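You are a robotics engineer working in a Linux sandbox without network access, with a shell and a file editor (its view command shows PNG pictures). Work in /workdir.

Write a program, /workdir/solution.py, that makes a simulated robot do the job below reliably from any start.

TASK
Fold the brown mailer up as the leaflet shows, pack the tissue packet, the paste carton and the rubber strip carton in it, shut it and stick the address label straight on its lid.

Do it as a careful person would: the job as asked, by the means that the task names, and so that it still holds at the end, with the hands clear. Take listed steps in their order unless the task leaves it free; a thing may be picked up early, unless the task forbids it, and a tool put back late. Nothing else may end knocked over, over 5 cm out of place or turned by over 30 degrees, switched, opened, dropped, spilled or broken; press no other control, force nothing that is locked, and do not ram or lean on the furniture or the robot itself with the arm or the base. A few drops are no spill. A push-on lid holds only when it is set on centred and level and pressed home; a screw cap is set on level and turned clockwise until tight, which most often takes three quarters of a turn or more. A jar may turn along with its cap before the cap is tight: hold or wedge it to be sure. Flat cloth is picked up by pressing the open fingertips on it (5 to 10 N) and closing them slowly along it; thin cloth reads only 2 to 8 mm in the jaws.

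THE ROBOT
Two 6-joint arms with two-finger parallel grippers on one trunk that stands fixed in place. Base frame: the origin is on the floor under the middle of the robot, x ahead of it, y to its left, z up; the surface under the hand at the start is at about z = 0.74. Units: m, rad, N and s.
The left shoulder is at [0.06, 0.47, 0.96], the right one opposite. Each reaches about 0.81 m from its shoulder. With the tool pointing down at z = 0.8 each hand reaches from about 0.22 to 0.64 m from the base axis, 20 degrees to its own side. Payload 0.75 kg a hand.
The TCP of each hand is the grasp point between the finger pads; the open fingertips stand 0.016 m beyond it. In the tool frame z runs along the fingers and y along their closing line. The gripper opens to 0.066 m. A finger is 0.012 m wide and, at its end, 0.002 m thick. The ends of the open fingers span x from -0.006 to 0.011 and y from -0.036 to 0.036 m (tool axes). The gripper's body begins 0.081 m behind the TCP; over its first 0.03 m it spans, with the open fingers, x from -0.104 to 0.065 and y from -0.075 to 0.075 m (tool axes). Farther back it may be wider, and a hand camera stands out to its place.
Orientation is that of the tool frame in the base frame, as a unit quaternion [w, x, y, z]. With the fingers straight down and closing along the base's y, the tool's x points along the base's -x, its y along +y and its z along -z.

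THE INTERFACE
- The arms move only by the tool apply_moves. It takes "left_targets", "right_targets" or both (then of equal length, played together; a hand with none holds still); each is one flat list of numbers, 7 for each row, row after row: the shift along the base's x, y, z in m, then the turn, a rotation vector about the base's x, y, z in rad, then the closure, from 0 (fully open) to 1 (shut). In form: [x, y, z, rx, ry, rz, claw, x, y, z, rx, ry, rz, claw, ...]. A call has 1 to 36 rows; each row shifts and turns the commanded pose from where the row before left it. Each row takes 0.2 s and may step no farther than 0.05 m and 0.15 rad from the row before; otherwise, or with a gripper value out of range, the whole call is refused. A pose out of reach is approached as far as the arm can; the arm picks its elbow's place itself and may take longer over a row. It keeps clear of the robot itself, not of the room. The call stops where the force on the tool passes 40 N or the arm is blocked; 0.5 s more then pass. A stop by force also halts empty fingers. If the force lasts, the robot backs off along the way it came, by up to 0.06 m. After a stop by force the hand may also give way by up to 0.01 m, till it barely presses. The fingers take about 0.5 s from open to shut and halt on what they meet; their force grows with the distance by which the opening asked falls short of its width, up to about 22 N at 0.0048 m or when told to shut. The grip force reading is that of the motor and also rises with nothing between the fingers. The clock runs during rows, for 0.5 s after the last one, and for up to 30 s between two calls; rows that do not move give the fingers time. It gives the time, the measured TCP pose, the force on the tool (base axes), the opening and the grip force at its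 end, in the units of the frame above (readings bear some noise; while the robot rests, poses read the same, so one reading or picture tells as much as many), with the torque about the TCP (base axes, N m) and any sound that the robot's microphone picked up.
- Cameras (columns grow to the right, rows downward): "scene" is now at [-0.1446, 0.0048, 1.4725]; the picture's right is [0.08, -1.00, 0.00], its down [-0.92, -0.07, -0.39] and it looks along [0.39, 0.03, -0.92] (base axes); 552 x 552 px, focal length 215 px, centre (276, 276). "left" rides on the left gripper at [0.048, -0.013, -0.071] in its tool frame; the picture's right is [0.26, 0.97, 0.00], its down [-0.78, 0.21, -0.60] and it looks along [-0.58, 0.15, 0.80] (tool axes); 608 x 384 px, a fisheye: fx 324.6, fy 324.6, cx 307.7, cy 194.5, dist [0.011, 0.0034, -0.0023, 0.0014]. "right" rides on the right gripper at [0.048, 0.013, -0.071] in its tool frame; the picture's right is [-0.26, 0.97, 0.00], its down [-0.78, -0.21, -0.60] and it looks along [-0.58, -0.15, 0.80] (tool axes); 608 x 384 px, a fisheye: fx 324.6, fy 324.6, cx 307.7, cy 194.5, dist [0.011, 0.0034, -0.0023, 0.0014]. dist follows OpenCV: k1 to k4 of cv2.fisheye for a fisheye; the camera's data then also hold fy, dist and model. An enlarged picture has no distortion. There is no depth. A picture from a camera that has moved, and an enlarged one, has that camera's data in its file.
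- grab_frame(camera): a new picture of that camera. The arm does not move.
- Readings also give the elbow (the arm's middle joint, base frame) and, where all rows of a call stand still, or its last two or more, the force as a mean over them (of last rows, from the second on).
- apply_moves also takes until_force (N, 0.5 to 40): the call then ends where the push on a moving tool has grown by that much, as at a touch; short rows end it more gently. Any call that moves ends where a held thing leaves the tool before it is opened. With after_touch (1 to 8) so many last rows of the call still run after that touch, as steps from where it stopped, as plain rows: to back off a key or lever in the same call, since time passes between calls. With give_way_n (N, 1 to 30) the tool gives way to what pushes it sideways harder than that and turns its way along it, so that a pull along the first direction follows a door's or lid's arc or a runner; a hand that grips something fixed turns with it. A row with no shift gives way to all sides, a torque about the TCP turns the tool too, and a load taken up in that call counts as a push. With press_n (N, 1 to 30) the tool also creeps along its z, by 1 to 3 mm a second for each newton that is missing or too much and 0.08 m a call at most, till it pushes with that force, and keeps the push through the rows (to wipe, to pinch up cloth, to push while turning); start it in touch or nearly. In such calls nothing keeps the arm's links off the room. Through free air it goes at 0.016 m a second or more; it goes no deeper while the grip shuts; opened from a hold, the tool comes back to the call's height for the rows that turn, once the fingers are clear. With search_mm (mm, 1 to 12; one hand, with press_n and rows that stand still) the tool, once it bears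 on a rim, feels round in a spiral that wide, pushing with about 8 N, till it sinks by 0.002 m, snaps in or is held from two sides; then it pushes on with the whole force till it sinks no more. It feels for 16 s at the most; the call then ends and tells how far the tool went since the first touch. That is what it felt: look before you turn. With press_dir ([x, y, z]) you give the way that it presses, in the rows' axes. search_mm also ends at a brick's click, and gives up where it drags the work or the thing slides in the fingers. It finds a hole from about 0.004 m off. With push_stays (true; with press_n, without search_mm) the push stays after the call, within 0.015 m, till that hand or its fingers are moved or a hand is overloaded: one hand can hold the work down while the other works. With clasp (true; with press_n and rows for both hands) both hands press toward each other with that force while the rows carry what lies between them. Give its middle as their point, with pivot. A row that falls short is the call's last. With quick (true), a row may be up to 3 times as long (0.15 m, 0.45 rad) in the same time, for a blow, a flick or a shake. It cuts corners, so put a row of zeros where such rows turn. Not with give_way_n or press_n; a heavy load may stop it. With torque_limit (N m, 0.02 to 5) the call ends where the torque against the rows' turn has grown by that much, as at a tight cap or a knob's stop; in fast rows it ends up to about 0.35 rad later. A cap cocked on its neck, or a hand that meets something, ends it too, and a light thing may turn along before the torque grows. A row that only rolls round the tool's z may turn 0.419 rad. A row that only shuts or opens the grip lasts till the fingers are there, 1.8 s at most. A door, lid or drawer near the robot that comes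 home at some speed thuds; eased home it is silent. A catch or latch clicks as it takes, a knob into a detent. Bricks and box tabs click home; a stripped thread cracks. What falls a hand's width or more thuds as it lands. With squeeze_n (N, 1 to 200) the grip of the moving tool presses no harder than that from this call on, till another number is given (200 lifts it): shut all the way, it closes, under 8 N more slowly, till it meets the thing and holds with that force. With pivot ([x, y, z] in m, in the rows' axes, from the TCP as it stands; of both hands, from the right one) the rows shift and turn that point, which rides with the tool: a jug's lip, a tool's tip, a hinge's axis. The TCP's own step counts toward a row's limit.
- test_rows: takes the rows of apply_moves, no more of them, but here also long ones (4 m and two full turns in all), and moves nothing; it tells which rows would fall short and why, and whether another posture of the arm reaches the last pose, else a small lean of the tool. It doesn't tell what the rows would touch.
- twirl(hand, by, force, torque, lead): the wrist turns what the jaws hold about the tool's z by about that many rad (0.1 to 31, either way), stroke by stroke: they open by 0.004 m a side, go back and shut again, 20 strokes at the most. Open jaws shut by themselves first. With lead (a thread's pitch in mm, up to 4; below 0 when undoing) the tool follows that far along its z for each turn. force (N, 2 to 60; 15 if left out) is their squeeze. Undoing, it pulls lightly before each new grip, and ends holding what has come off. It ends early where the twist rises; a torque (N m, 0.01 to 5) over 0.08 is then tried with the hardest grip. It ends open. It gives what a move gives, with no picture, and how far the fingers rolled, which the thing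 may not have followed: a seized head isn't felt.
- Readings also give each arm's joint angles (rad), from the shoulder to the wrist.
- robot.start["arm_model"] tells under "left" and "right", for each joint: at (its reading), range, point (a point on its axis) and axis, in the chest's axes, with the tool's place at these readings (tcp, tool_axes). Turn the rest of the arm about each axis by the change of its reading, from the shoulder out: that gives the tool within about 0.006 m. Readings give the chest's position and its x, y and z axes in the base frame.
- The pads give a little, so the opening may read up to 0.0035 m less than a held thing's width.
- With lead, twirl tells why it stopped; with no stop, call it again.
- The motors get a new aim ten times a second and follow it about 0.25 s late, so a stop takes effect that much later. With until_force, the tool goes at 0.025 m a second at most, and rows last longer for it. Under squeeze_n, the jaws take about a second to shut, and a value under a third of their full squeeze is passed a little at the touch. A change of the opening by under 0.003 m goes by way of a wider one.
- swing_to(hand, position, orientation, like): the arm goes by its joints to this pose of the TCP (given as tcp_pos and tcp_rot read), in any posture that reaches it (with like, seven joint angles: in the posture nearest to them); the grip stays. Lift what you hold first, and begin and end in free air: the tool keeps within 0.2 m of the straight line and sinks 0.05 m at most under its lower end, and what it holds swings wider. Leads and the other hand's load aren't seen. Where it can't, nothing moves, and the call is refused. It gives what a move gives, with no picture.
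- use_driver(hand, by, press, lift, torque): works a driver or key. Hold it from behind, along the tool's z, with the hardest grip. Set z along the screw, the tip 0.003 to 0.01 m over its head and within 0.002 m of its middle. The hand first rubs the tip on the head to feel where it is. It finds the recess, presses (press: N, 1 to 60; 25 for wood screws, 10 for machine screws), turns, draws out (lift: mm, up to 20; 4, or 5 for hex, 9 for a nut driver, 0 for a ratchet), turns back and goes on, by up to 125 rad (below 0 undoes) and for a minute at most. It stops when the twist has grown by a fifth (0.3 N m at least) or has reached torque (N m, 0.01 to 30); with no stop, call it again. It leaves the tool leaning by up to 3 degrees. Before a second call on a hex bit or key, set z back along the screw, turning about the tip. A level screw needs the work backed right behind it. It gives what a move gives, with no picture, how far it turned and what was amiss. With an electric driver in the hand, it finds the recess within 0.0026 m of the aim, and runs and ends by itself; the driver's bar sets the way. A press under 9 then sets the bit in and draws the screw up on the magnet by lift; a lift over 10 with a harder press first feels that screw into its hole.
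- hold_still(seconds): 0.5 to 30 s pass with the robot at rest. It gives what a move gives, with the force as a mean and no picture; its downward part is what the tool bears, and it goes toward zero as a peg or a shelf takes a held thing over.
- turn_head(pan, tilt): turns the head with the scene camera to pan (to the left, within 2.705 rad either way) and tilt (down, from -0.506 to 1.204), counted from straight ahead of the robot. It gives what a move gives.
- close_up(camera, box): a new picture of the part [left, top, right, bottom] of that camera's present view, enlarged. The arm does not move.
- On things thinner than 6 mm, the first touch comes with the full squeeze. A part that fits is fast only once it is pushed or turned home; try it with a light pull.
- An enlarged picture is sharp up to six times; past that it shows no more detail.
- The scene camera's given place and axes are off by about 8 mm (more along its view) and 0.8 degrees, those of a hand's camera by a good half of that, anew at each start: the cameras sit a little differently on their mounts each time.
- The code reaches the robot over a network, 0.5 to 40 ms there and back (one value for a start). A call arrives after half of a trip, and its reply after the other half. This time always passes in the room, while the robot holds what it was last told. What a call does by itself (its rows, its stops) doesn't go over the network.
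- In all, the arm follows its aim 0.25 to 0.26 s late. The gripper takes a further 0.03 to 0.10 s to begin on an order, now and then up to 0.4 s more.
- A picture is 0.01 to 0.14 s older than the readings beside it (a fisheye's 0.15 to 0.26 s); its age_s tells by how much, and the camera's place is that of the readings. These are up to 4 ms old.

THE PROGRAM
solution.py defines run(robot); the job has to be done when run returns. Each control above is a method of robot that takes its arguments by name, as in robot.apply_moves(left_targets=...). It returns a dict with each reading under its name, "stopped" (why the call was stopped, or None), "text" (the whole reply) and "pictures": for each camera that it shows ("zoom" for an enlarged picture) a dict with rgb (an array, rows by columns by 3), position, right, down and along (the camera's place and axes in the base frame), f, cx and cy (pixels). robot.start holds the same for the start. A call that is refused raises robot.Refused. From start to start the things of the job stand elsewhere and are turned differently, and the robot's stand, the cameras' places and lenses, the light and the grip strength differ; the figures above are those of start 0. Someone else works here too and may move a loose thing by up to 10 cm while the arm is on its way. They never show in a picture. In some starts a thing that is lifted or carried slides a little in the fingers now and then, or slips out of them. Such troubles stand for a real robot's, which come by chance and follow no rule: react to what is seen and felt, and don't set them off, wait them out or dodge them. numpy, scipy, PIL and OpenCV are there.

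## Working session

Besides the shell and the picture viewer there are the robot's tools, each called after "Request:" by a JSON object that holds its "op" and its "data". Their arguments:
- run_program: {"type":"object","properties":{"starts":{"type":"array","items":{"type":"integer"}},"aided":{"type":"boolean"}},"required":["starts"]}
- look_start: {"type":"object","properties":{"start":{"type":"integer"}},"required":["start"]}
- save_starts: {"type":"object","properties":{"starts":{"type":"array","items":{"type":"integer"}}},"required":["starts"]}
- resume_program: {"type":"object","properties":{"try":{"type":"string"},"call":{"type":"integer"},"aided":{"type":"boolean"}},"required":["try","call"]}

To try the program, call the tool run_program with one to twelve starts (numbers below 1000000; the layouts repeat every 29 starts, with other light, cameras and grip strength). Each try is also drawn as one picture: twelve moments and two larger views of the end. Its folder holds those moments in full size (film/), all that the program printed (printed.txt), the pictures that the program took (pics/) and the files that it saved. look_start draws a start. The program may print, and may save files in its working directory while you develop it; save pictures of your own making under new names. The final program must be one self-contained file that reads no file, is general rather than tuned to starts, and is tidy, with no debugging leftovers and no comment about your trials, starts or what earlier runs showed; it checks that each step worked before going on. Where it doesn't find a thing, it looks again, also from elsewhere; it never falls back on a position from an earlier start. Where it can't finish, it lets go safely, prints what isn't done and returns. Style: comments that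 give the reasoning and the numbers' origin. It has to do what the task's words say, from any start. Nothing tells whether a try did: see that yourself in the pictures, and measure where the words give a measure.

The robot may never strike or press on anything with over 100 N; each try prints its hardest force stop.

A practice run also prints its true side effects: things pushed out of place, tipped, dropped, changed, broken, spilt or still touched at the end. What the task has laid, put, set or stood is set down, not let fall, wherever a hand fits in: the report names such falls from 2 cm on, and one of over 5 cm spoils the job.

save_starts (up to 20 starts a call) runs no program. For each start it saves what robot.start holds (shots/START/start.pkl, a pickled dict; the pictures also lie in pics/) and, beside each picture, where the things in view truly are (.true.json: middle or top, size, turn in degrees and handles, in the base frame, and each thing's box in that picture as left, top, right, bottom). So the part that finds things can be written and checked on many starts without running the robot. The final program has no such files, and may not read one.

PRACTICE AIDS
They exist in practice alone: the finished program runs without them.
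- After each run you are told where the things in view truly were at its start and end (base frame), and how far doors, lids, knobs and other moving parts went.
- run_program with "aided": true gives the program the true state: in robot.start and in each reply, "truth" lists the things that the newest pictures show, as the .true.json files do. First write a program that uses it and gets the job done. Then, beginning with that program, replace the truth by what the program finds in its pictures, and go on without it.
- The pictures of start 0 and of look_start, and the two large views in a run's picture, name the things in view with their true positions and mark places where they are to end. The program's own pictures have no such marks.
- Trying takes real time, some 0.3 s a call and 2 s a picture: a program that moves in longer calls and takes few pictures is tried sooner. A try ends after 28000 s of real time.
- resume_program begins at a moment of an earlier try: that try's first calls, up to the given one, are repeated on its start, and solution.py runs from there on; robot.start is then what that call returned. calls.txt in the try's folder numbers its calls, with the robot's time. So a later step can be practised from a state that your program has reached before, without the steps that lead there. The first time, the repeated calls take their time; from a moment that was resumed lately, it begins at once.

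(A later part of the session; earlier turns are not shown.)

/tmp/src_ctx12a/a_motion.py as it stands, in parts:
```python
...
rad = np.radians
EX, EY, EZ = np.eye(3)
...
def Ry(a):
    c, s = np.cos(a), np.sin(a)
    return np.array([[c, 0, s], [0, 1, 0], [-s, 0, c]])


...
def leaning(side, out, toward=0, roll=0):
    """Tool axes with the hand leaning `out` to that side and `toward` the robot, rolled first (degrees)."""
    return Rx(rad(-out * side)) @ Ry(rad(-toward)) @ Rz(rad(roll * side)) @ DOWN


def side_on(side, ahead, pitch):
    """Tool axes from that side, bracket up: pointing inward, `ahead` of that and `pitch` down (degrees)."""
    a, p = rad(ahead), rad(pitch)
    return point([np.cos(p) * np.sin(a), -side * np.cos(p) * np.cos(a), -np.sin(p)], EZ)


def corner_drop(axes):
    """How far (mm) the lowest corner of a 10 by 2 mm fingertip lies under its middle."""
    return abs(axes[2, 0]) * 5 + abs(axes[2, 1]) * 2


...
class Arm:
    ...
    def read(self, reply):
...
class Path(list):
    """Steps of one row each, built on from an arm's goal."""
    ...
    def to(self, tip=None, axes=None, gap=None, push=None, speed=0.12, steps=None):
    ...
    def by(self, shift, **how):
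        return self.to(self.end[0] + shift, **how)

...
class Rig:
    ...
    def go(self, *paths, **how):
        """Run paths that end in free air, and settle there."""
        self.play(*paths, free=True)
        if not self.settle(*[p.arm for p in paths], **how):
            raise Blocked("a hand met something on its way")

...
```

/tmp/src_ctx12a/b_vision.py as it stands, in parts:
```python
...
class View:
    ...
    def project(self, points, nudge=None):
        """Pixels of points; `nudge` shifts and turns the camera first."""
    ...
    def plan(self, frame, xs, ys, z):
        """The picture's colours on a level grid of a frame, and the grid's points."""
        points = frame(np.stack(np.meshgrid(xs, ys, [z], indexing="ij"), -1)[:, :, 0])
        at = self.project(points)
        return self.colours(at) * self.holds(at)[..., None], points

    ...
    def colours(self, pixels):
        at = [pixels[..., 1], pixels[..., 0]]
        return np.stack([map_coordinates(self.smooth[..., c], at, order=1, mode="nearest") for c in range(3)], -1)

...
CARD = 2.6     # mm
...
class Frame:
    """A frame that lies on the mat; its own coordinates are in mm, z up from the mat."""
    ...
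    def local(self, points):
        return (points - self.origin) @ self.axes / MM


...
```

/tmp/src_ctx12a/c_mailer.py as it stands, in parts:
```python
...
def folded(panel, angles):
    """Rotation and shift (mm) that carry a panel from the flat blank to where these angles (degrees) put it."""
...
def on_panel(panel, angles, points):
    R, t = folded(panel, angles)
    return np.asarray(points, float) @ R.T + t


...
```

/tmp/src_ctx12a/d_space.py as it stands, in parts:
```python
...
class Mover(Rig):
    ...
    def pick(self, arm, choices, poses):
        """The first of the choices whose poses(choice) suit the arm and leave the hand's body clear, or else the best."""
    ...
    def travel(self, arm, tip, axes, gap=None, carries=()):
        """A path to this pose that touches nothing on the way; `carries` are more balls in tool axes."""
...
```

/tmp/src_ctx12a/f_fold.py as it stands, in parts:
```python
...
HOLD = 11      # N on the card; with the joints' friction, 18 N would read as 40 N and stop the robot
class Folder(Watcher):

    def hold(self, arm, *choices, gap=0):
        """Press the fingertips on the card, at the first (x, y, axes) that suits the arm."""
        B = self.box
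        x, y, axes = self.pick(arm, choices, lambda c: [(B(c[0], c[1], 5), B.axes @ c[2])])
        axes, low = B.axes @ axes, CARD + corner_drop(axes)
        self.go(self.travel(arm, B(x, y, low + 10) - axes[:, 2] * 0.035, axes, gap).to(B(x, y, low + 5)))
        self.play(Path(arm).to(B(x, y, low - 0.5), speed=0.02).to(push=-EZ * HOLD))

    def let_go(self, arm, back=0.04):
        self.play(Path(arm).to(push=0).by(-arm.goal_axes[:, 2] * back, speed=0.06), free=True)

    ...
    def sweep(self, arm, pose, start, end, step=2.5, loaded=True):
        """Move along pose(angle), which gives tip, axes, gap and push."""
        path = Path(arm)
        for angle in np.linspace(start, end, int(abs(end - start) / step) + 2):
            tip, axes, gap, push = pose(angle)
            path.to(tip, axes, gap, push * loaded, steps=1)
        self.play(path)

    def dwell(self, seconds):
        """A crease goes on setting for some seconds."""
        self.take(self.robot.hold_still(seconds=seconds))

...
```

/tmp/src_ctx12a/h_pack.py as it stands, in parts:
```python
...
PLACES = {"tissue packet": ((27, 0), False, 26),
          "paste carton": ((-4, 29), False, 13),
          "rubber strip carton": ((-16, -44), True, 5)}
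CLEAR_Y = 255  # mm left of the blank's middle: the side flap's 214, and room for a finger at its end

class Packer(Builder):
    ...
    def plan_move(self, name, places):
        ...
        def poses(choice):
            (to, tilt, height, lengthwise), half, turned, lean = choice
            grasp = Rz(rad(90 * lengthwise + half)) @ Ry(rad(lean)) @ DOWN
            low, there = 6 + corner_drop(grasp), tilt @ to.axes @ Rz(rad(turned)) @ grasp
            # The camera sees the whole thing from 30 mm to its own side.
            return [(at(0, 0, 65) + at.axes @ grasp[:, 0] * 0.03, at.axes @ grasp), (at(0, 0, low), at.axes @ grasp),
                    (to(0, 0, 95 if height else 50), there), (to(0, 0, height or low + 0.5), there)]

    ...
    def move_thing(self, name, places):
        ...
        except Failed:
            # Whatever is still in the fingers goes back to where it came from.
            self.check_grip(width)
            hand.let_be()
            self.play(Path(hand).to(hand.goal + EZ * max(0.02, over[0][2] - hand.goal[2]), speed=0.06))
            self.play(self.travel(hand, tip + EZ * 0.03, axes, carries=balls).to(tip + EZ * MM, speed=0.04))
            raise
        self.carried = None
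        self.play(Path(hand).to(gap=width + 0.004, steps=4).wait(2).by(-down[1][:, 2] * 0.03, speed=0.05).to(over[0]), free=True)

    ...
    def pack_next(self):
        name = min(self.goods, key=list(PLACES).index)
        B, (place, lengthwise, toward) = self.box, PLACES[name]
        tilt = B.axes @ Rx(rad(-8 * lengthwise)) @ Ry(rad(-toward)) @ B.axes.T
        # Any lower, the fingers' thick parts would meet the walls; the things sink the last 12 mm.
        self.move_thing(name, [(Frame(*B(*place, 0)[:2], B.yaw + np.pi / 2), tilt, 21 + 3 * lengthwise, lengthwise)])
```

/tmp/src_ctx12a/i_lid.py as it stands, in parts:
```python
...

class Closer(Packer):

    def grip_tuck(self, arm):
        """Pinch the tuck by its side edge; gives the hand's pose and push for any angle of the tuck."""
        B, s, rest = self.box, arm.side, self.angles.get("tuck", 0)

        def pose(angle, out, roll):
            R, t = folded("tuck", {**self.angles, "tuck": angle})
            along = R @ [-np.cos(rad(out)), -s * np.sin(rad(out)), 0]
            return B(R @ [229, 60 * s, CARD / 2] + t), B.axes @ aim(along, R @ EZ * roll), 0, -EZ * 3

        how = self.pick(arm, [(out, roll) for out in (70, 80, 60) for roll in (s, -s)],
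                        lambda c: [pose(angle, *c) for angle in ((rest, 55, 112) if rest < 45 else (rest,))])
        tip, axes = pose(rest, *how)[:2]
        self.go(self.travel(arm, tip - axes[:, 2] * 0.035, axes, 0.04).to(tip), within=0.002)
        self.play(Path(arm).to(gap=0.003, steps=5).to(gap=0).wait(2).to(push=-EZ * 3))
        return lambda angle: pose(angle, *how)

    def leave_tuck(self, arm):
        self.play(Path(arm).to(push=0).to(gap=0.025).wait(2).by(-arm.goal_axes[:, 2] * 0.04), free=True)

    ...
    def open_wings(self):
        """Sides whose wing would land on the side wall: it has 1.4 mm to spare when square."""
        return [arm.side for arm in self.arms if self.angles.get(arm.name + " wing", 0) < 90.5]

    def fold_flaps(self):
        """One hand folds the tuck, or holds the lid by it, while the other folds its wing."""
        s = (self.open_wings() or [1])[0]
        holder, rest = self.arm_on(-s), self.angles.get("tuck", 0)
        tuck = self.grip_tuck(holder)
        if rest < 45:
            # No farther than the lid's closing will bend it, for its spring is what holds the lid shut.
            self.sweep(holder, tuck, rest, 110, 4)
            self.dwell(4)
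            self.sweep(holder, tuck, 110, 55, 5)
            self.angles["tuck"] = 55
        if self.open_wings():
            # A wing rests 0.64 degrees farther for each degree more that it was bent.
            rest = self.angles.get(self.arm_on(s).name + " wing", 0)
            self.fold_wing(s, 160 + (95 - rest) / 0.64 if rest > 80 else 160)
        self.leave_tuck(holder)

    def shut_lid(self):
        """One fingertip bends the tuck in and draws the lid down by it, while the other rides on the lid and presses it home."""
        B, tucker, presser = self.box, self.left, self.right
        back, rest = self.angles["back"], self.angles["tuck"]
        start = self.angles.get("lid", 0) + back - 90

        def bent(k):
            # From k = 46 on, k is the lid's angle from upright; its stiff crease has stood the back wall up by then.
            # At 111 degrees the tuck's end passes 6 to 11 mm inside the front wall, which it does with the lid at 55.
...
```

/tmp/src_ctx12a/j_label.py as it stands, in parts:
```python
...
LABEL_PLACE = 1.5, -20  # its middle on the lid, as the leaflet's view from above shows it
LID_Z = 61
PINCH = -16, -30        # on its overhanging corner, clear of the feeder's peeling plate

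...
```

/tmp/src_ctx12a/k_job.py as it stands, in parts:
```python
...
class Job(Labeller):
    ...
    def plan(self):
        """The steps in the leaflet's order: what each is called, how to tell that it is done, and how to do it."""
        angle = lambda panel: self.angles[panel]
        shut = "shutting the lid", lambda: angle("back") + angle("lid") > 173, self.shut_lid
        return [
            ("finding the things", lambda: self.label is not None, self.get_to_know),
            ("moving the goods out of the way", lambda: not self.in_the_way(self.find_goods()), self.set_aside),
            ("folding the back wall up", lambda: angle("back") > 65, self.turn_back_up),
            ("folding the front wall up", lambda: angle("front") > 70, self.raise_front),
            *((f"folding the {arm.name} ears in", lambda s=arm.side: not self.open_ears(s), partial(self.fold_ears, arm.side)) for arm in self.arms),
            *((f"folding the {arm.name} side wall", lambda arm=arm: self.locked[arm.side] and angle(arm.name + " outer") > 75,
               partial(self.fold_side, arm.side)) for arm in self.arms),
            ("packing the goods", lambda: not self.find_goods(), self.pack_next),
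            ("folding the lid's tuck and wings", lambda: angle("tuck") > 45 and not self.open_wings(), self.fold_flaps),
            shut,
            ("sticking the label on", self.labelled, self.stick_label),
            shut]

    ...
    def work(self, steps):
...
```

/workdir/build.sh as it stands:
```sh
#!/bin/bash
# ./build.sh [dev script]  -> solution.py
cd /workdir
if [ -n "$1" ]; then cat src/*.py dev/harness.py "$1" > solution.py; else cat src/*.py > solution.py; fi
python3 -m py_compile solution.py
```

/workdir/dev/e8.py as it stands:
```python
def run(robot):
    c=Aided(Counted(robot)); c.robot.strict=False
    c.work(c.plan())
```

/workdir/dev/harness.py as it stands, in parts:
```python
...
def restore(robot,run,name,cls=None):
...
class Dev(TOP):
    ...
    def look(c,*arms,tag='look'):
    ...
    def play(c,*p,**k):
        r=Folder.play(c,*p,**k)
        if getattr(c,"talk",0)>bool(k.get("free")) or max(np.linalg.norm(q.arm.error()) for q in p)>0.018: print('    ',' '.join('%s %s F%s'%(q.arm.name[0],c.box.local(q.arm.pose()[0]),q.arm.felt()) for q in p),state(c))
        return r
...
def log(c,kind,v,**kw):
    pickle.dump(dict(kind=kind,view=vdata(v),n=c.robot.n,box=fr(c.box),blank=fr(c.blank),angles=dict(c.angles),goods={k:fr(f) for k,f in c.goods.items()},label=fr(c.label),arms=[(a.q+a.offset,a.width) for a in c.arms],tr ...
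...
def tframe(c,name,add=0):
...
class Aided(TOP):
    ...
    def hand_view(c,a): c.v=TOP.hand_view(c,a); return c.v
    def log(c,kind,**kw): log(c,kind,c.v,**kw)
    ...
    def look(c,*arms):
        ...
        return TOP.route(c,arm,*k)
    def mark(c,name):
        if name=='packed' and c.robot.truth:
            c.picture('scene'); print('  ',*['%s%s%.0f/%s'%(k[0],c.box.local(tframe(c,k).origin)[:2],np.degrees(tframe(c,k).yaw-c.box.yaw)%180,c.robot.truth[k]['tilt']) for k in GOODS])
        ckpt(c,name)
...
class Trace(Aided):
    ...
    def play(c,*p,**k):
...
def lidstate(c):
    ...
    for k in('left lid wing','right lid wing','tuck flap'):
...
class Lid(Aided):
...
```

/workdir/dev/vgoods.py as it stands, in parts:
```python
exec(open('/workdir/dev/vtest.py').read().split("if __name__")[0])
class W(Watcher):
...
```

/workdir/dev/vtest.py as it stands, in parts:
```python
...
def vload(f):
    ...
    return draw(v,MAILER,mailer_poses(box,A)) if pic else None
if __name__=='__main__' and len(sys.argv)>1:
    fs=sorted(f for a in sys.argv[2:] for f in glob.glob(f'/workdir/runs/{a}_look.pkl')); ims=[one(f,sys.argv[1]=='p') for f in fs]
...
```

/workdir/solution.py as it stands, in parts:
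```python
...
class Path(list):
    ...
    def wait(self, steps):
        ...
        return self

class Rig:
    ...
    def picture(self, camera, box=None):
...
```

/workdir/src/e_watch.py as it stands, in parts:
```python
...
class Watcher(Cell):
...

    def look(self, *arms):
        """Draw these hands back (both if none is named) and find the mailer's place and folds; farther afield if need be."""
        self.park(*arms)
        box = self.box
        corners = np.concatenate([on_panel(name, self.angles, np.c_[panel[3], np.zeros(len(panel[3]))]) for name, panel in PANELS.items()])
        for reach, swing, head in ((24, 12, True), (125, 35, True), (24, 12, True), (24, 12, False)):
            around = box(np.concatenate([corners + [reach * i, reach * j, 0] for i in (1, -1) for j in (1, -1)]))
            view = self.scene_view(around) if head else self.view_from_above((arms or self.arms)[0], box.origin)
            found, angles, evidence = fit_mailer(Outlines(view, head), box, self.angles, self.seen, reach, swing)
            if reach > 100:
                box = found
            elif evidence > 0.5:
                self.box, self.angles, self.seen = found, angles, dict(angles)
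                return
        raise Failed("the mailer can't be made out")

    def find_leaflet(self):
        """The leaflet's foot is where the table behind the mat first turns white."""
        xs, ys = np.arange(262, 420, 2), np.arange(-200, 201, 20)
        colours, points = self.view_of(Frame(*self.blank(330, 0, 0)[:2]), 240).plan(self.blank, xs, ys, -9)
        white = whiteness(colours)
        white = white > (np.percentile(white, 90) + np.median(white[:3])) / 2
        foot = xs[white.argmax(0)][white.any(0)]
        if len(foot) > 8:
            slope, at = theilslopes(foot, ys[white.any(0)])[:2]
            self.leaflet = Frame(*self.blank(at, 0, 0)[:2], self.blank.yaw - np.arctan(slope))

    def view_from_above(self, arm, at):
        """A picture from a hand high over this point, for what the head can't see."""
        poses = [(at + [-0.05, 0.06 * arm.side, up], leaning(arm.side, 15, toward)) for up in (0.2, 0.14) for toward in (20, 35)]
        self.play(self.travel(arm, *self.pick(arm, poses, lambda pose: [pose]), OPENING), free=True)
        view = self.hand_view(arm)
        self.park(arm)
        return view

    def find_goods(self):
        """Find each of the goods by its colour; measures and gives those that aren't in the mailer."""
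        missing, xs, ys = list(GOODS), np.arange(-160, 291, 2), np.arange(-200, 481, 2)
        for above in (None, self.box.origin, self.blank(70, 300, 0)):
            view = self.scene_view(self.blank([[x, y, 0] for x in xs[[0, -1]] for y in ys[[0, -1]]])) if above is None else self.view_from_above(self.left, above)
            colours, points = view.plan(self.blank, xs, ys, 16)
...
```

View /workdir/my/a.png

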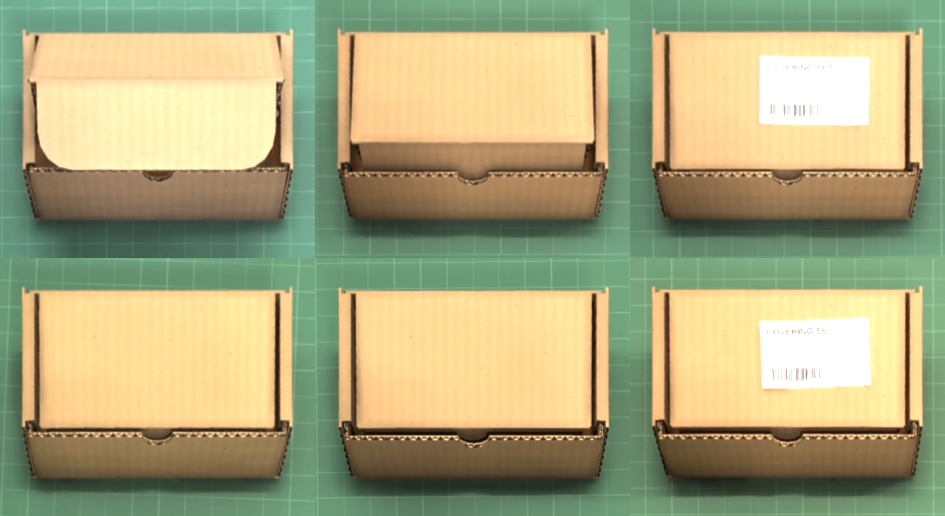

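```bash
cd /workdir; python3 - <<'EOF'
s=open('src/i_lid.py').read()
a=s.index("    def shut_lid(self):")
s=s[:a]+'''    def look(self, *arms):
        """Near shut, the lid lies within the mailer's outline and hides its flaps, so it is measured by its shading."""
        flaps = {arm.name + " wing": self.angles.get(arm.name + " wing", 0) for arm in self.arms}
        super().look(*arms)
        if self.lid() > 45 and all(self.locked.values()):
            lid = self.lid_by_shading()
            # Short of 62 degrees the tuck can't be in the mailer, and it has sprung back.
            self.angles.update(flaps, lid=lid + 90 - self.angles["back"], tuck=152 - 0.7 * lid if lid > 62 else 52)

    def lid(self):
        """The lid's angle from upright."""
        return self.angles.get("lid", 0) + self.angles.get("back", 0) - 90

    def lid_by_shading(self):
        """The lid's front edge is the first step in shade ahead of its hinge, on strips that pass the label by."""
        view, lids = self.view_of(self.box, 120, 60), np.arange(42, 97, 0.5)
        edge = lambda lid, ys: on_panel("lid", {"back": 91, "lid": lid - 1}, [[198, y, 0] for y in ys])
        steps = []
        for ys in (range(32, 66, 2), range(66, 75), range(-74, -67)):
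            shade = np.log(view.colours(view.project(self.box(np.array([edge(lid, ys) for lid in lids])))).mean((1, 2)))
            steps.append(abs(shade[4:] - shade[:-4]))
        # The card's grain gives steps of 0.02 at most.
        step = np.r_[np.max(steps, axis=0), 1, 0]
        k = np.argmax(step > 0.05)
        while step[k + 1] > step[k]:
            k += 1
        return lids[k + 2]

    def reopen_lid(self):
        """The tuck has missed the mailer: hold a side wall down, and bend the lid back until it stays open."""
        B, lid = self.box, self.lid()
        holder, hand = self.right, self.left
        self.hold(holder, *[(-20, -90, side_on(-1, 0, pitch)) for pitch in (35, 42)], z=60, force=7)
        tuck = self.grip_tuck(hand, lids=(lid, 20, -22))
        self.sweep(hand, lambda angle: tuck(52, angle), lid, -22, 3, loaded=False)
        self.dwell(4)
        self.sweep(hand, lambda angle: tuck(52, angle), -22, 8, 4, loaded=False)
        self.angles["lid"] = 8
        self.leave_tuck(hand)
        self.let_go(holder)

    def on_lid(self, lid, x, y, axes, force, clear=5):
        """Pose and push of a fingertip on the lid's outside; its middle stays `clear` of the card by its own thickness."""
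        B, (R, t) = self.box, folded("lid", {"back": 90, "lid": lid})
        return B(R @ [x, y, -clear] + t), B.axes @ axes, 0, B.axes @ R @ EZ * force

    def tuck_in(self):
        """One fingertip bends the tuck in while the other brings the lid down; sideways their pushes cancel."""
        B, tucker, presser = self.box, self.left, self.right
        back, rest, start = self.angles["back"], self.angles["tuck"], self.lid()

        def bent(k):
            # From k = 46 on, k is the lid's angle from upright; its stiff crease has stood the back wall up by then.
            # At 111 degrees the tuck's end passes 6 to 11 mm inside the front wall, which it does with the lid at 57.
            lid, wall = np.interp(k, [0, 46, 100], [start - 3, 46, 100]), np.interp(k, [3, 16], [back, 90])
            return {"back": wall, "lid": lid + 90 - wall, "tuck": np.interp(k, [0, 9, 28, 46, 57], [rest - 11, rest + 16, 91, 107, 111])}

        def on_tuck(k, first, last, pitch):
            # The fingertip bears near the tuck's end, where 5 N bend it. It stops above the front wall, and the tuck slides on past it.
            R, t = folded("tuck", bent(min(k, 60)))
            axes = B.axes @ side_on(1, np.interp(bent(k)["lid"], [5, 50], [first, last]), pitch)
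            return B(R @ [np.interp(k, [35, 60], [239, 234]), 0, -2.5] + t), axes, 0, B.axes @ R @ EZ * np.interp(k, [3, 15, 45], [0, 1.8, 3.5])

        def riding(k, follow, pitch):
            lid = bent(k)["lid"] + bent(k)["back"] - 90
            return self.on_lid(lid, 157, -25, Ry(rad(follow * (90 - lid))) @ side_on(-1, 0, pitch),
                               np.interp(k, [22, 32, 60, 80], [0, 4, 6, 8]), np.interp(k, [20, 27], [12, 5]))

        tuck = self.pick(tucker, [(first, last, pitch) for pitch in (60, 65, 70) for first in (15, 30) for last in (50, 60, 70)],
                         lambda c: [on_tuck(k, *c) for k in (0, 25, 45, 60)])
        ride = self.pick(presser, [(follow, pitch) for pitch in (30, 35) for follow in (0.8, 1, 0.6)],
                         lambda c: [riding(k, *c) for k in (20, 40, 65, 90)])
        tip, axes = on_tuck(0, *tuck)[:2]
        self.go(self.travel(tucker, tip - axes[:, 2] * 0.02, axes, 0).to(tip), within=0.002)
        self.sweep(tucker, lambda k: on_tuck(k, *tuck), 0, 20, 1.5)
        self.angles.update(bent(20))
        self.go(self.travel(presser, *riding(20, *ride)[:2], 0), within=0.002)
        for a, b in ((20, 46), (46, 73)):
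            paths = Path(tucker), Path(presser)
            for k in np.arange(a, b) + 1:
                paths[0].to(*on_tuck(k, *tuck), steps=1)
                paths[1].to(*riding(k, *ride), steps=1)
            self.play(*paths)
        self.angles.update(bent(73))
        self.play(Path(tucker).to(push=0).by(B.axes @ [-0.03, 0.02, 0.015], speed=0.05), free=True)
        self.sweep(presser, lambda k: riding(k, *ride), 73, 92, 2)
        self.dwell(8)
        self.angles.update(bent(90), tuck=90)
        self.let_go(presser, 0.03)

    def press_lid(self):
        """The tuck is in but the lid isn't home: press it near its front edge, beside the label's place."""
        hand, axes, lid = self.left, leaning(1, 30), self.lid()
        self.go(self.travel(hand, *self.on_lid(lid, 185, 36, axes, 0, 16)[:2], 0), within=0.002)
        self.sweep(hand, lambda k: self.on_lid(k, 185, 36, axes, np.interp(k, [lid - 5, lid + 2, 92], [0, 3, 9]), 2), lid - 8, 92, 1.5)
        self.dwell(8)
        self.angles.update(lid=180 - self.angles["back"], tuck=90)
        self.let_go(hand, 0.03)

    def shut_lid(self):
        if self.lid() > 62:
            self.press_lid()
        elif self.lid() > 30:
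            self.reopen_lid()
        elif self.angles["tuck"] < 45 or self.open_wings():
            self.fold_flaps()
        else:
            self.tuck_in()
'''
s=s.replace('''    def grip_tuck(self, arm):
        """Pinch the tuck by its side edge; gives the hand's pose and push for any angle of the tuck."""
        B, s, rest = self.box, arm.side, self.angles.get("tuck", 0)

        def pose(angle, out, roll):
            R, t = folded("tuck", {**self.angles, "tuck": angle})
''','''    def grip_tuck(self, arm, tucks=(), lids=()):
        """Pinch the tuck by its side edge, so that it can be brought to these angles; gives pose(tuck, lid)."""
        B, s, rest, lid = self.box, arm.side, self.angles["tuck"], self.lid()

        def pose(tuck, lid, out, roll):
            R, t = folded("tuck", {**self.angles, "lid": lid + 90 - self.angles["back"], "tuck": tuck})
''')
s=s.replace('''                        lambda c: [pose(angle, *c) for angle in ((rest, 55, 112) if rest < 45 else (rest,))])
        tip, axes = pose(rest, *how)[:2]''','''                        lambda c: [pose(angle, lid, *c) for angle in (rest, *tucks)] + [pose(rest, angle, *c) for angle in lids])
        tip, axes = pose(rest, lid, *how)[:2]''')
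s=s.replace("        return lambda angle: pose(angle, *how)\n\n    def leave_tuck","        return lambda tuck, lid=lid: pose(tuck, lid, *how)\n\n    def leave_tuck")
s=s.replace("tuck = self.grip_tuck(holder)\n","tuck = self.grip_tuck(holder, (55, 112) if rest < 45 else ())\n")
s=s.replace('''        B, lid = self.box, self.lid()
        holder, hand = self.right, self.left
''','''        holder, hand, lid = self.right, self.left, self.lid()
''').replace("lids=(lid, 20, -22)","lids=(20, -22)")
open('src/i_lid.py','w').write(s)
s=open('src/f_fold.py').read()
s=s.replace('''    def hold(self, arm, *choices, gap=0):
        """Press the fingertips on the card, at the first (x, y, axes) that suits the arm."""
        B = self.box
        x, y, axes = self.pick(arm, choices, lambda c: [(B(c[0], c[1], 5), B.axes @ c[2])])
        axes, low = B.axes @ axes, CARD + corner_drop(axes)
        self.go(self.travel(arm, B(x, y, low + 10) - axes[:, 2] * 0.035, axes, gap).to(B(x, y, low + 5)))
        self.play(Path(arm).to(B(x, y, low - 0.5), speed=0.02).to(push=-EZ * HOLD))''','''    def hold(self, arm, *choices, gap=0, z=CARD, force=HOLD):
        """Press the fingertips on card at height z, at the first (x, y, axes) that suits the arm."""
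        B = self.box
        x, y, axes = self.pick(arm, choices, lambda c: [(B(c[0], c[1], z + 2), B.axes @ c[2])])
        axes, low = B.axes @ axes, z + corner_drop(axes)
        self.go(self.travel(arm, B(x, y, low + 10) - axes[:, 2] * 0.035, axes, gap).to(B(x, y, low + 5)))
        self.play(Path(arm).to(B(x, y, low - 0.5), speed=0.02).to(push=-EZ * force))''')
open('src/f_fold.py','w').write(s)
s=open('src/k_job.py').read()
s=s.replace('''lambda: angle("back") + angle("lid") > 173, self.shut_lid''','''lambda: self.lid() > 86, self.shut_lid''')
s=s.replace('''lambda: angle("tuck") > 45 and not self.open_wings(), self.fold_flaps),''','''lambda: angle("tuck") > 45 and not self.open_wings(), self.fold_flaps),''')
open('src/k_job.py','w').write(s)
EOF
grep -n "\.hold(" src/*.py | cut -c1-140
./build.sh dev/e8.py; cat > /tmp/v7.py <<'EOF'
exec(open('/workdir/dev/vtest.py').read().split("if __name__")[0])
for f in ('087_start23/d_423','087_start23/d_471','088_start23/d_*','087_start27/d_359','089_start27/d_*','087_start27/d_410','087_start7/d_443','087_start7/d_493','087_start17/d_391','087_start17/d_439','086_start10/d_*'):
    f=sorted(glob.glob(f'/workdir/runs/{f}_look.pkl'))[-1]; d,v=vload(f); B=Frame(*d['box'])
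    class X:
        box=B
        def view_of(s,*a): return v
    lids=np.arange(42,97,0.5); edge = lambda lid, ys: on_panel("lid", {"back": 91, "lid": lid - 1}, [[198, y, 0] for y in ys]); o=''
    for ys in (range(32, 66, 2), range(66, 75), range(-74, -67)):
        shade = np.log(v.colours(v.project(B(np.array([edge(lid, ys) for lid in lids])))).mean((1, 2))); st=abs(shade[4:] - shade[:-4])
        o+=' %.3f'%st[:int((82-43)*2)].max()
    print(f[14:-9],Closer.lid_by_shading(X()),o)
EOF
python3 /tmp/v7.py
```

```text
src/f_fold.py:97:        self.hold(holder, *[(x, -s * y, side_on(-s, ahead, pitch)) for x, y, ahead, pitch in (
src/f_fold.py:106:        self.hold(holder, *[(x, -s * y, side_on(-s, ahead, pitch)) for pitch in (38, 46) for x, y, ahead in ((-10, 58, 0),
src/f_fold.py:188:        self.hold(holder, *[(10, -s * 74, side_on(-s, -3, pitch)) for pitch in (35, 42)])
src/i_lid.py:102:        self.hold(holder, *[(-20, -90, side_on(-1, 0, pitch)) for pitch in (35, 42)], z=60, force=7)
087_start23/d_423 52.0  0.121 0.082 0.055
087_start23/d_471 43.0  0.119 0.081 0.097
088_start23/d_433 43.0  0.107 0.077 0.048
087_start27/d_359 45.5  0.505 0.637 0.473
089_start27/d_369 48.0  0.463 0.599 0.445
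087_start27/d_410 89.5  0.012 0.032 0.013
087_start7/d_443 44.5  0.013 0.013 0.057
087_start7/d_493 90.0  0.012 0.022 0.014
087_start17/d_391 44.0  0.016 0.051 0.012
087_start17/d_439 46.0  0.017 0.056 0.014
086_start10/d_474 55.5  0.014 0.053 0.011
```

```bash
cd /workdir; python3 - <<'EOF'
s=open('src/i_lid.py').read()
a=s.index("    def lid_by_shading(self):"); b=s.index("    def reopen_lid")
s=s[:a]+'''    def lid_by_shading(self):
        """The lid's front edge is the first step in shade ahead of its hinge, on strips that pass the label by."""
        view, xs, steps = self.view_of(self.box, 120, LID_Z), np.arange(39, -56, -0.5), []
        for ys in (range(32, 62, 2), range(62, 74), range(-74, -66)):
            shade = np.log(view.plan(self.box, xs, ys, LID_Z)[0].mean((1, 2)))
            steps.append(abs(shade[6:] - shade[:-6]))
        # The card's grain gives steps of 0.02 at most.
        step = np.r_[np.max(steps, axis=0), 1, 0]
        k = np.argmax(step > 0.045)
        while step[k + 1] > step[k]:
            k += 1
        lids, eye = np.arange(95, 40, -1), self.box.local(view.place)
        x, _, z = np.array([on_panel("lid", {"back": 91, "lid": lid - 1}, [198, 0, 0]) for lid in lids]).T
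        return np.interp(xs[k + 3], eye[0] + (x - eye[0]) * (eye[2] - LID_Z) / (eye[2] - z), lids)

'''+s[b:]
s=s.replace("class Closer(Packer):","LID_Z = 61  # the top of the shut lid\n\n\nclass Closer(Packer):")
open('src/i_lid.py','w').write(s)
s=open('src/j_label.py').read().replace("LID_Z = 61\n",""); open('src/j_label.py','w').write(s)
s=open('/tmp/v7.py').read()
a=s.index("    lids=np"); b=s.index("    print(f[14")
s=s[:a]+'''    o=''; xs=np.arange(39,-38,-.5)
    for ys in (range(32, 62, 2), range(62, 74), range(-74, -66)):
        shade = np.log(v.plan(B, xs, ys, LID_Z)[0].mean((1, 2))); o+=' %.3f'%abs(shade[6:] - shade[:-6]).max()
'''+s[b:]
open('/tmp/v7.py','w').write(s)
EOF
./build.sh dev/e8.py; python3 /tmp/v7.py
```

```text
087_start23/d_423 52.27622007168315  0.109 0.094 0.064
087_start23/d_471 53.32196953504089  0.103 0.094 0.067
088_start23/d_433 52.225029393607336  0.102 0.081 0.047
087_start27/d_359 74.28837184881004  0.488 0.621 0.466
089_start27/d_369 74.63688642769758  0.448 0.586 0.436
087_start27/d_410 89.44280740523143  0.011 0.014 0.019
087_start7/d_443 93.2265994782896  0.012 0.016 0.019
087_start7/d_493 89.89138584027407  0.012 0.012 0.023
087_start17/d_391 89.89187648029937  0.013 0.016 0.027
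087_start17/d_439 88.13296138809086  0.015 0.016 0.027
086_start10/d_474 93.74192137036634  0.012 0.013 0.022
```

```bash
cd /workdir; cat > dev/e1.py <<'EOF'
class T(Lid):
    thing=None
    def check_grip(c,w):
        Lid.check_grip(c,w); c.thing=c.carried; c.tell()
        if np.linalg.norm(c.box.local(c.left.goal)[:2])<60:
            v=c.hand_view(c.left); c.log('over',name=c.thing); Image.fromarray(v.rgb).save('s_%s.png'%c.thing[:3])
    def tell(c):
        t=c.robot.truth[c.thing]; m=c.robot.truth['brown mailer']; F=Frame(*m['centre'][:2],rad(m['yaw']+90)); p,R=c.left.pose()
        print('  ',c.thing[:3],c.robot.n-t['n'],'tip',c.box.local(p),'z',(R[:,2]*100).round(),'thing',F.local(np.array(t['centre'])),t['yaw'],t.get('tilt'),'box',c.box.local(tframe(c,'brown mailer').origin)[:2])
    def play(c,*p,**k):
        Lid.play(c,*p,**k)
        if c.thing and np.linalg.norm(c.box.local(c.left.goal)[:2])<60 and (c.carried is None or c.left.goal[2]<0.79):
            c.tell()
            if c.carried is None: c.thing=None
    def tuck_in(c):
        c.talk=1; Lid.tuck_in(c); c.talk=0
def run(robot):
    c=restore(robot,'087_start27','right',T); c.robot.strict=False; c.work(c.plan()[8:11]); print(lidstate(c))
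EOF
./build.sh dev/e1.py
```

```text
(no output)
```

Request:
{"op": "resume_program", "data": {"try": "087_start27", "call": 243, "aided": true}}

```text
start 27: the program ran to its end; ended at 1114 s after 154 calls; force stops 0; side effects: none; picture: runs/090_start27/film.png
truly, at the start (base frame, m): brown mailer middle [0.389, 0.076, 0.75], turned -90.0 degrees; tissue packet middle [0.604, 0.388, 0.757], turned 16.0 degrees; brown mailer inside top [0.393, 0.076, 0.752], turned -90.0 degrees; paste carton middle [0.347, 0.349, 0.758], turned 10.0 degrees; rubber strip carton middle [0.355, 0.432, 0.757], turned 22.0 degrees; address label middle [0.464, -0.243, 0.824], turned -90.0 degrees; brown mailer right front ear middle [0.315, -0.035, 0.75], turned to -0.0 degrees (shut 90.0, open 0.0); brown mailer right outer wall middle [0.39, -0.046, 0.75], turned to 0.0 degrees (shut 90.0, open 0.0); brown mailer right wall top middle [0.391, -0.079, 0.75], turned to -0.0 degrees (shut 90.0, open 0.0); brown mailer right inner wall middle [0.391, -0.11, 0.75], turned to -0.0 degrees (shut 90.0, open 0.0); brown mailer right back ear middle [0.465, -0.034, 0.75], turned to 0.0 degrees (shut 90.0, open 0.0); brown mailer front wall middle [0.313, 0.076, 0.75], turned to 0.0 degrees (shut 90.0, open 0.0); brown mailer left inner wall middle [0.388, 0.263, 0.75], turned to -0.0 degrees (shut 90.0, open 0.0); brown mailer back wall middle [0.466, 0.077, 0.75], turned to -0.0 degrees (shut 90.0, open 0.0); packing board middle [0.461, 0.077, 0.744], turned -90.0 degrees; brown mailer left wall top middle [0.388, 0.231, 0.75], turned to -0.0 degrees (shut 90.0, open 0.0)
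truly, at the end (base frame, m): brown mailer middle [0.373, 0.022, 0.75], turned -96.0 degrees; tissue packet middle [0.402, 0.019, 0.76], turned 84.0 degrees; brown mailer inside top [0.377, 0.021, 0.752], turned -96.0 degrees; paste carton middle [0.377, 0.053, 0.761], turned 84.0 degrees; rubber strip carton middle [0.352, -0.017, 0.76], turned 84.0 degrees; address label middle [0.464, -0.244, 0.824], turned -90.0 degrees; bare wing panel middle [0.439, -0.545, 0.753], turned 90.0 degrees; bare tail panel middle [0.44, -0.62, 0.753], turned -90.0 degrees; label feeder middle [0.525, -0.243, 0.786], turned -90.0 degrees; brown mailer left wall top middle [0.383, 0.111, 0.809], turned to 81.0 degrees (shut 90.0, open 0.0); bare wing panel middle [0.439, -0.7, 0.753], turned -90.0 degrees; brown mailer left front ear middle [0.354, 0.115, 0.779], turned to 89.4 degrees (shut 90.0, open 0.0); brown mailer left outer wall middle [0.383, 0.115, 0.78], turned to 89.6 degrees (shut 90.0, open 0.0); ring weight middle [0.57, -0.56, 0.75], turned -90.0 degrees; brown mailer left inner wall middle [0.382, 0.108, 0.781], turned to 98.2 degrees (shut 90.0, open 0.0); brown mailer left lid wing middle [0.381, 0.089, 0.792], turned to 131.4 degrees (shut 90.0, open 0.0)
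truly, parts that move: brown mailer right front ear turns from 90 (shut) to 0 (open) degrees: -0 at the start, -39.7 to 157.2 on the way, 89.4 at the end; brown mailer right outer wall turns from 90 (shut) to 0 (open) degrees: 0 at the start, 0 to 90.5 on the way, 89.6 at the end; brown mailer right wall top turns from 90 (shut) to 0 (open) degrees: -0 at the start, -0 to 82.4 on the way, 81.3 at the end; brown mailer right inner wall turns from 90 (shut) to 0 (open) degrees: -0 at the start, -0 to 108.5 on the way, 97.9 at the end; brown mailer right back ear turns from 90 (shut) to 0 (open) degrees: 0 at the start, -10.9 to 158.9 on the way, 89.4 at the end; brown mailer front wall turns from 90 (shut) to 0 (open) degrees: 0 at the start, 0 to 149.6 on the way, 85.6 at the end; brown mailer left inner wall turns from 90 (shut) to 0 (open) degrees: -0 at the start, -0 to 110.6 on the way, 98.2 at the end; brown mailer back wall turns from 90 (shut) to 0 (open) degrees: -0 at the start, -0 to 146.8 on the way, 91.3 at the end

 L269  (371 14 1)  
   pas 0 tip [23.8 338.1 27.8] z [0 0 -100] thing [21.9 338.7 32] 1.0 0 box [1.6 -0.1]
   pas 0 tip [-4.9 28.7 95] z [22 0 -98] thing [-4.5 30.1 98] 91.0 13 box [1.6 -0.1]
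   pas 0 tip [-2.7 28.6 22.2] z [23 0 -97] thing [-2.5 30 25] 91.0 13 box [1.6 -0.1]
   pas 0 tip [-5.6 28.3 90.1] z [22 1 -98] thing [0 31 12] 91.0 0 box [-1.4 -0.1]
 L292  (368 14 0)  
   rub 0 tip [4.1 414.3 27.6] z [1 0 -100] thing [-1 415 31] 22.0 1 box [0.9 -0.2]
   rub 0 tip [-15.9 -45 95.8] z [9 -14 -99] thing [-15 -42 99] 90.0 9 box [0.9 -0.2]
   rub 0 tip [-17 -43.3 25] z [9 -14 -99] thing [-15 -41 28] 90.0 9 box [0.9 -0.2]
   rub 0 tip [-16.8 -41.4 88.9] z [8 -12 -99] thing [-15 -40 11] 90.0 0 box [0.9 -0.2]
 L313  (368 14 0)  
   t[30.9 1.7]90/0 p[3.1 41.8]90/0 r[-14.3 -40.1]90/0
<packed 317> L334 Tk=51 lw=94 (374 13 2)  
 L350 rw=97 (373 14 2)  
<flaps 352>356 l[14 1 171] F[1 -2 -2] F=86 B=85 Lid=6 Tk=69 lw=93 rw=96 lp[52 104] tp[52 151] box[2 0 0]
357 l[-13 1 150] F[1 -2 -3] F=86 B=91 Lid=10 Tk=85 lw=93 rw=96 lp[38 103] tp[28 149] box[2 0 0]
358 l[-16 1 147] F[2 -4 -4] F=86 B=91 Lid=11 Tk=86 lw=93 rw=96 lp[37 103] tp[26 149] box[2 0 0]
361 l[-29 1 126] F[1 -1 -1] r[33 -25 108] F[-2 -1 0] F=86 B=91 Lid=20 Tk=98 lw=93 rw=96 lp[29 101] tp[13 145] box[1 0 -1]
362 l[-36 2 110] F[4 -4 -3] r[25 -25 104] F[-4 -2 0] F=86 B=91 Lid=29 Tk=103 lw=93 rw=96 lp[23 98] tp[0 138] box[0 0 -1]
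363 l[-40 1 96] F[4 -2 -2] r[18 -24 100] F[-3 -1 -2] F=86 B=91 Lid=38 Tk=110 lw=93 rw=96 lp[18 94] tp[-11 131] box[0 0 -1]
364 l[-39 2 87] F[5 -4 -4] r[12 -24 96] F[-4 -3 -1] F=86 B=91 Lid=46 Tk=118 lw=93 rw=96 lp[13 89] tp[-22 121] box[0 0 -1]
365 l[-41 1 78] F[5 -4 -3] r[8 -25 91] F[-3 -1 -2] F=86 B=91 Lid=53 Tk=120 lw=93 rw=96 lp[10 85] tp[-28 113] box[0 0 -1]
366 l[-43 1 68] F[8 -6 -4] r[5 -25 87] F[-4 -3 -2] F=86 B=91 Lid=62 Tk=113 lw=93 rw=96 lp[6 80] tp[-36 101] box[5 1 -4]
367 l[-44 1 65] F[8 -5 -3] r[4 -25 86] F[-4 -2 -5] F=86 B=91 Lid=63 Tk=111 rw=96 rp[6 78] tp[-36 99] box[5 1 -4]
368 l[-42 3 65] F[6 -5 -3] r[-2 -24 77] F[-4 -6 -3] F=86 B=91 Lid=76 Tk=99 rw=96 rp[4 69] tp[-43 79] box[12 1 -8]
370 r[1 -25 76] F[-6 -6 -6] F=86 B=91 Lid=76 Tk=99 rw=96 rp[4 69] tp[-43 79] box[12 1 -8]
371 r[5 -25 75] F[-7 -6 -7] F=86 B=91 Lid=77 Tk=99 rw=96 rp[4 69] tp[-43 79] box[12 1 -8]
 L377 B=90 Lid=74 Tk=100 (383 15 -6)  
 L386 F=86 lw=94/97 (381 18 -6)  
 L395 Lid=86 Tk=91 lw=94/131 (381 18 -6)  
<shut 397>The mailer is folded, packed, shut and labelled.
F=86 lw=131 lp[2 59] box[1 1 0]
```

```bash
cd /workdir; python3 - <<'EOF'
s=open('src/i_lid.py').read()
def rep(a,b):
    global s
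    assert a in s,a
    s=s.replace(a,b)
rep('''np.interp(k, [0, 9, 28, 46, 57], [rest - 11, rest + 16, 91, 107, 111])}''','''np.interp(k, [0, 9, 28, 46, 57, 73], [rest - 11, rest + 16, 91, 107, 111, 93])}''')
rep('''            # The fingertip bears near the tuck's end, where 5 N bend it. It stops above the front wall, and the tuck slides on past it.
            R, t = folded("tuck", bent(min(k, 60)))
            axes = B.axes @ side_on(1, np.interp(bent(k)["lid"], [5, 50], [first, last]), pitch)
            return B(R @ [np.interp(k, [35, 60], [239, 234]), 0, -2.5] + t), axes, 0, B.axes @ R @ EZ * np.interp(k, [3, 15, 45], [0, 1.8, 3.5])
''','''            # The fingertip bears near the tuck's end, where 5 N bend it; it stops above the front wall, which takes the tuck over.
            R, t = folded("tuck", bent(k))
            axes = B.axes @ side_on(1, np.interp(bent(k)["lid"], [5, 50], [first, last]), pitch)
            tip = R @ [np.interp(k, [35, 57, 73], [238, 235, 214]), 0, np.interp(k, [20, 50], [-2.5, -4])] + t
            return B(tip), axes, 0, B.axes @ R @ EZ * np.interp(k, [3, 15, 45, 60, 70], [0, 1.8, 3.2, 3.2, 0])
''')
rep("for k in (0, 25, 45, 60)])","for k in (0, 25, 45, 60, 73)])")
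rep("self.play(Path(tucker).to(push=0).by(B.axes @ [-0.03, 0.02, 0.015], speed=0.05), free=True)","self.play(Path(tucker).by(B.axes @ [-0.025, 0.02, 0.015], speed=0.05), free=True)")
open('src/i_lid.py','w').write(s)
s=open('src/h_pack.py').read()
rep("low, there = 6 + corner_drop(grasp), tilt","low, there = GRIP_Z[name] + corner_drop(grasp), tilt")
rep('''CLEAR_Y = 255''','''# The fingertips' height on each (mm); those on the last one must stay above its neighbour.
GRIP_Z = {"tissue packet": 6, "paste carton": 6, "rubber strip carton": 9}
CLEAR_Y = 255''')
rep("tilt, 21 + 3 * lengthwise, lengthwise)])","tilt, 21 + 6 * lengthwise, lengthwise)])")
rep("self.play(Path(hand).to(gap=width + 0.004, steps=4).wait(2).by(","self.play(Path(hand).to(gap=width + 0.004, steps=2).wait(4).by(")
rep('"paste carton": ((-4, 29), False, 13)','"paste carton": ((-4, 28), False, 13)')
rep('"rubber strip carton": ((-16, -44), True, 5)','"rubber strip carton": ((-16, -45), True, 5)')
open('src/h_pack.py','w').write(s)
s=open('dev/harness.py').read()
rep("""    def mark(c,name):
""","""    def mark(c,name):
        if name in('shut','label') and c.robot.truth: c.picture('scene'); c.dwell(.5); print('  ',lidstate(c))
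""")
open('dev/harness.py','w').write(s)
EOF
./build.sh dev/e8.py; python3 -c "exec(open('solution.py').read())"; cat dev/dry.py | head -30
```

```text
"""Dev only: kinematic dry run of the steps over layouts; reports reach, keep-out and clearance of fixed things / other hand."""
exec(open('/workdir/dev/chk.py').read())
import inspect, collections
LAYS={0:(244,14),7:(282,-14),17:(289,-71),18:(298,25),1:(341,-78),10:(340,85),13:(341,-26),2:(398,-25),14:(391,-117),23:(395,35),27:(389,76)}
class NoRobot:
    def __getattr__(s,k): return lambda **kw:None
def fake_arm(name):
    a=Arm.__new__(Arm); a.name=name; a.side=1 if name=='left' else -1; a.offset=np.zeros(6); a.gap=a.width=0.066
    a.q=inverse(a.side,np.array([0.27,0.43*a.side,0.97])-(Rx(rad(-15*a.side))@DOWN)@TIP,Rx(rad(-15*a.side))@DOWN); a.let_be(); a.mount=nominal_mount(a.side); return a
class Dry(TOP):
    def __init__(c,lay,x=None,yaw=0):
        c.robot=NoRobot(); c.left,c.right=c.arms=fake_arm('left'),fake_arm('right'); c.angles={}; c.lay=lay; c.stopped=None
        X,Y=LAYS[lay]; c.blank=Frame(X*MM,Y*MM); c.box=Frame(max(X,x or 0)*MM,Y*MM,rad(yaw)); c.bad={}; c.rows=0
        c.fixed={k:v for k,v in room(X).items() if k!='mat'}
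        c.foot={0:360,7:295,17:300}.get(lay,275); c.leaflet=Frame((X+c.foot)*MM,Y*MM)
        c.fixed['leaf']=_pts(np.array([[x+0.25*z,y,z] for x in(c.foot,c.foot+60) for y in(-330,330) for z in(-9,300)],float),999)
    def take(c,r): pass
    def settle(c,*a,**k): return True
    def look(c,*arms,**k): c.park(*arms)
    def note(c,key,val,txt=''):
        f=[x for x in inspect.stack(0) if x.function not in('note','play','go','arc','sweep','hold','let_go','<module>','park','dry','<lambda>','look')]
        key=(f[0].function+':%d'%f[0].lineno if f else '?',key)
        if key not in c.bad or val<c.bad[key][0]: c.bad[key]=(val,txt)
    def play(c,*paths,free=False,**o):
        n=max(len(p) for p in paths); c.rows+=n+5.5*(1+n//34)
        for p in paths: p.wait(n-len(p))
        for k in range(n):
            for p in paths:
                a=p.arm; tip,ax,gap,push=p[k]; q=a.joints(tip,ax,a.q)
                if q is None: c.note(a.name[0]+' REACH',-1,str(c.box.local(tip))); continue
```

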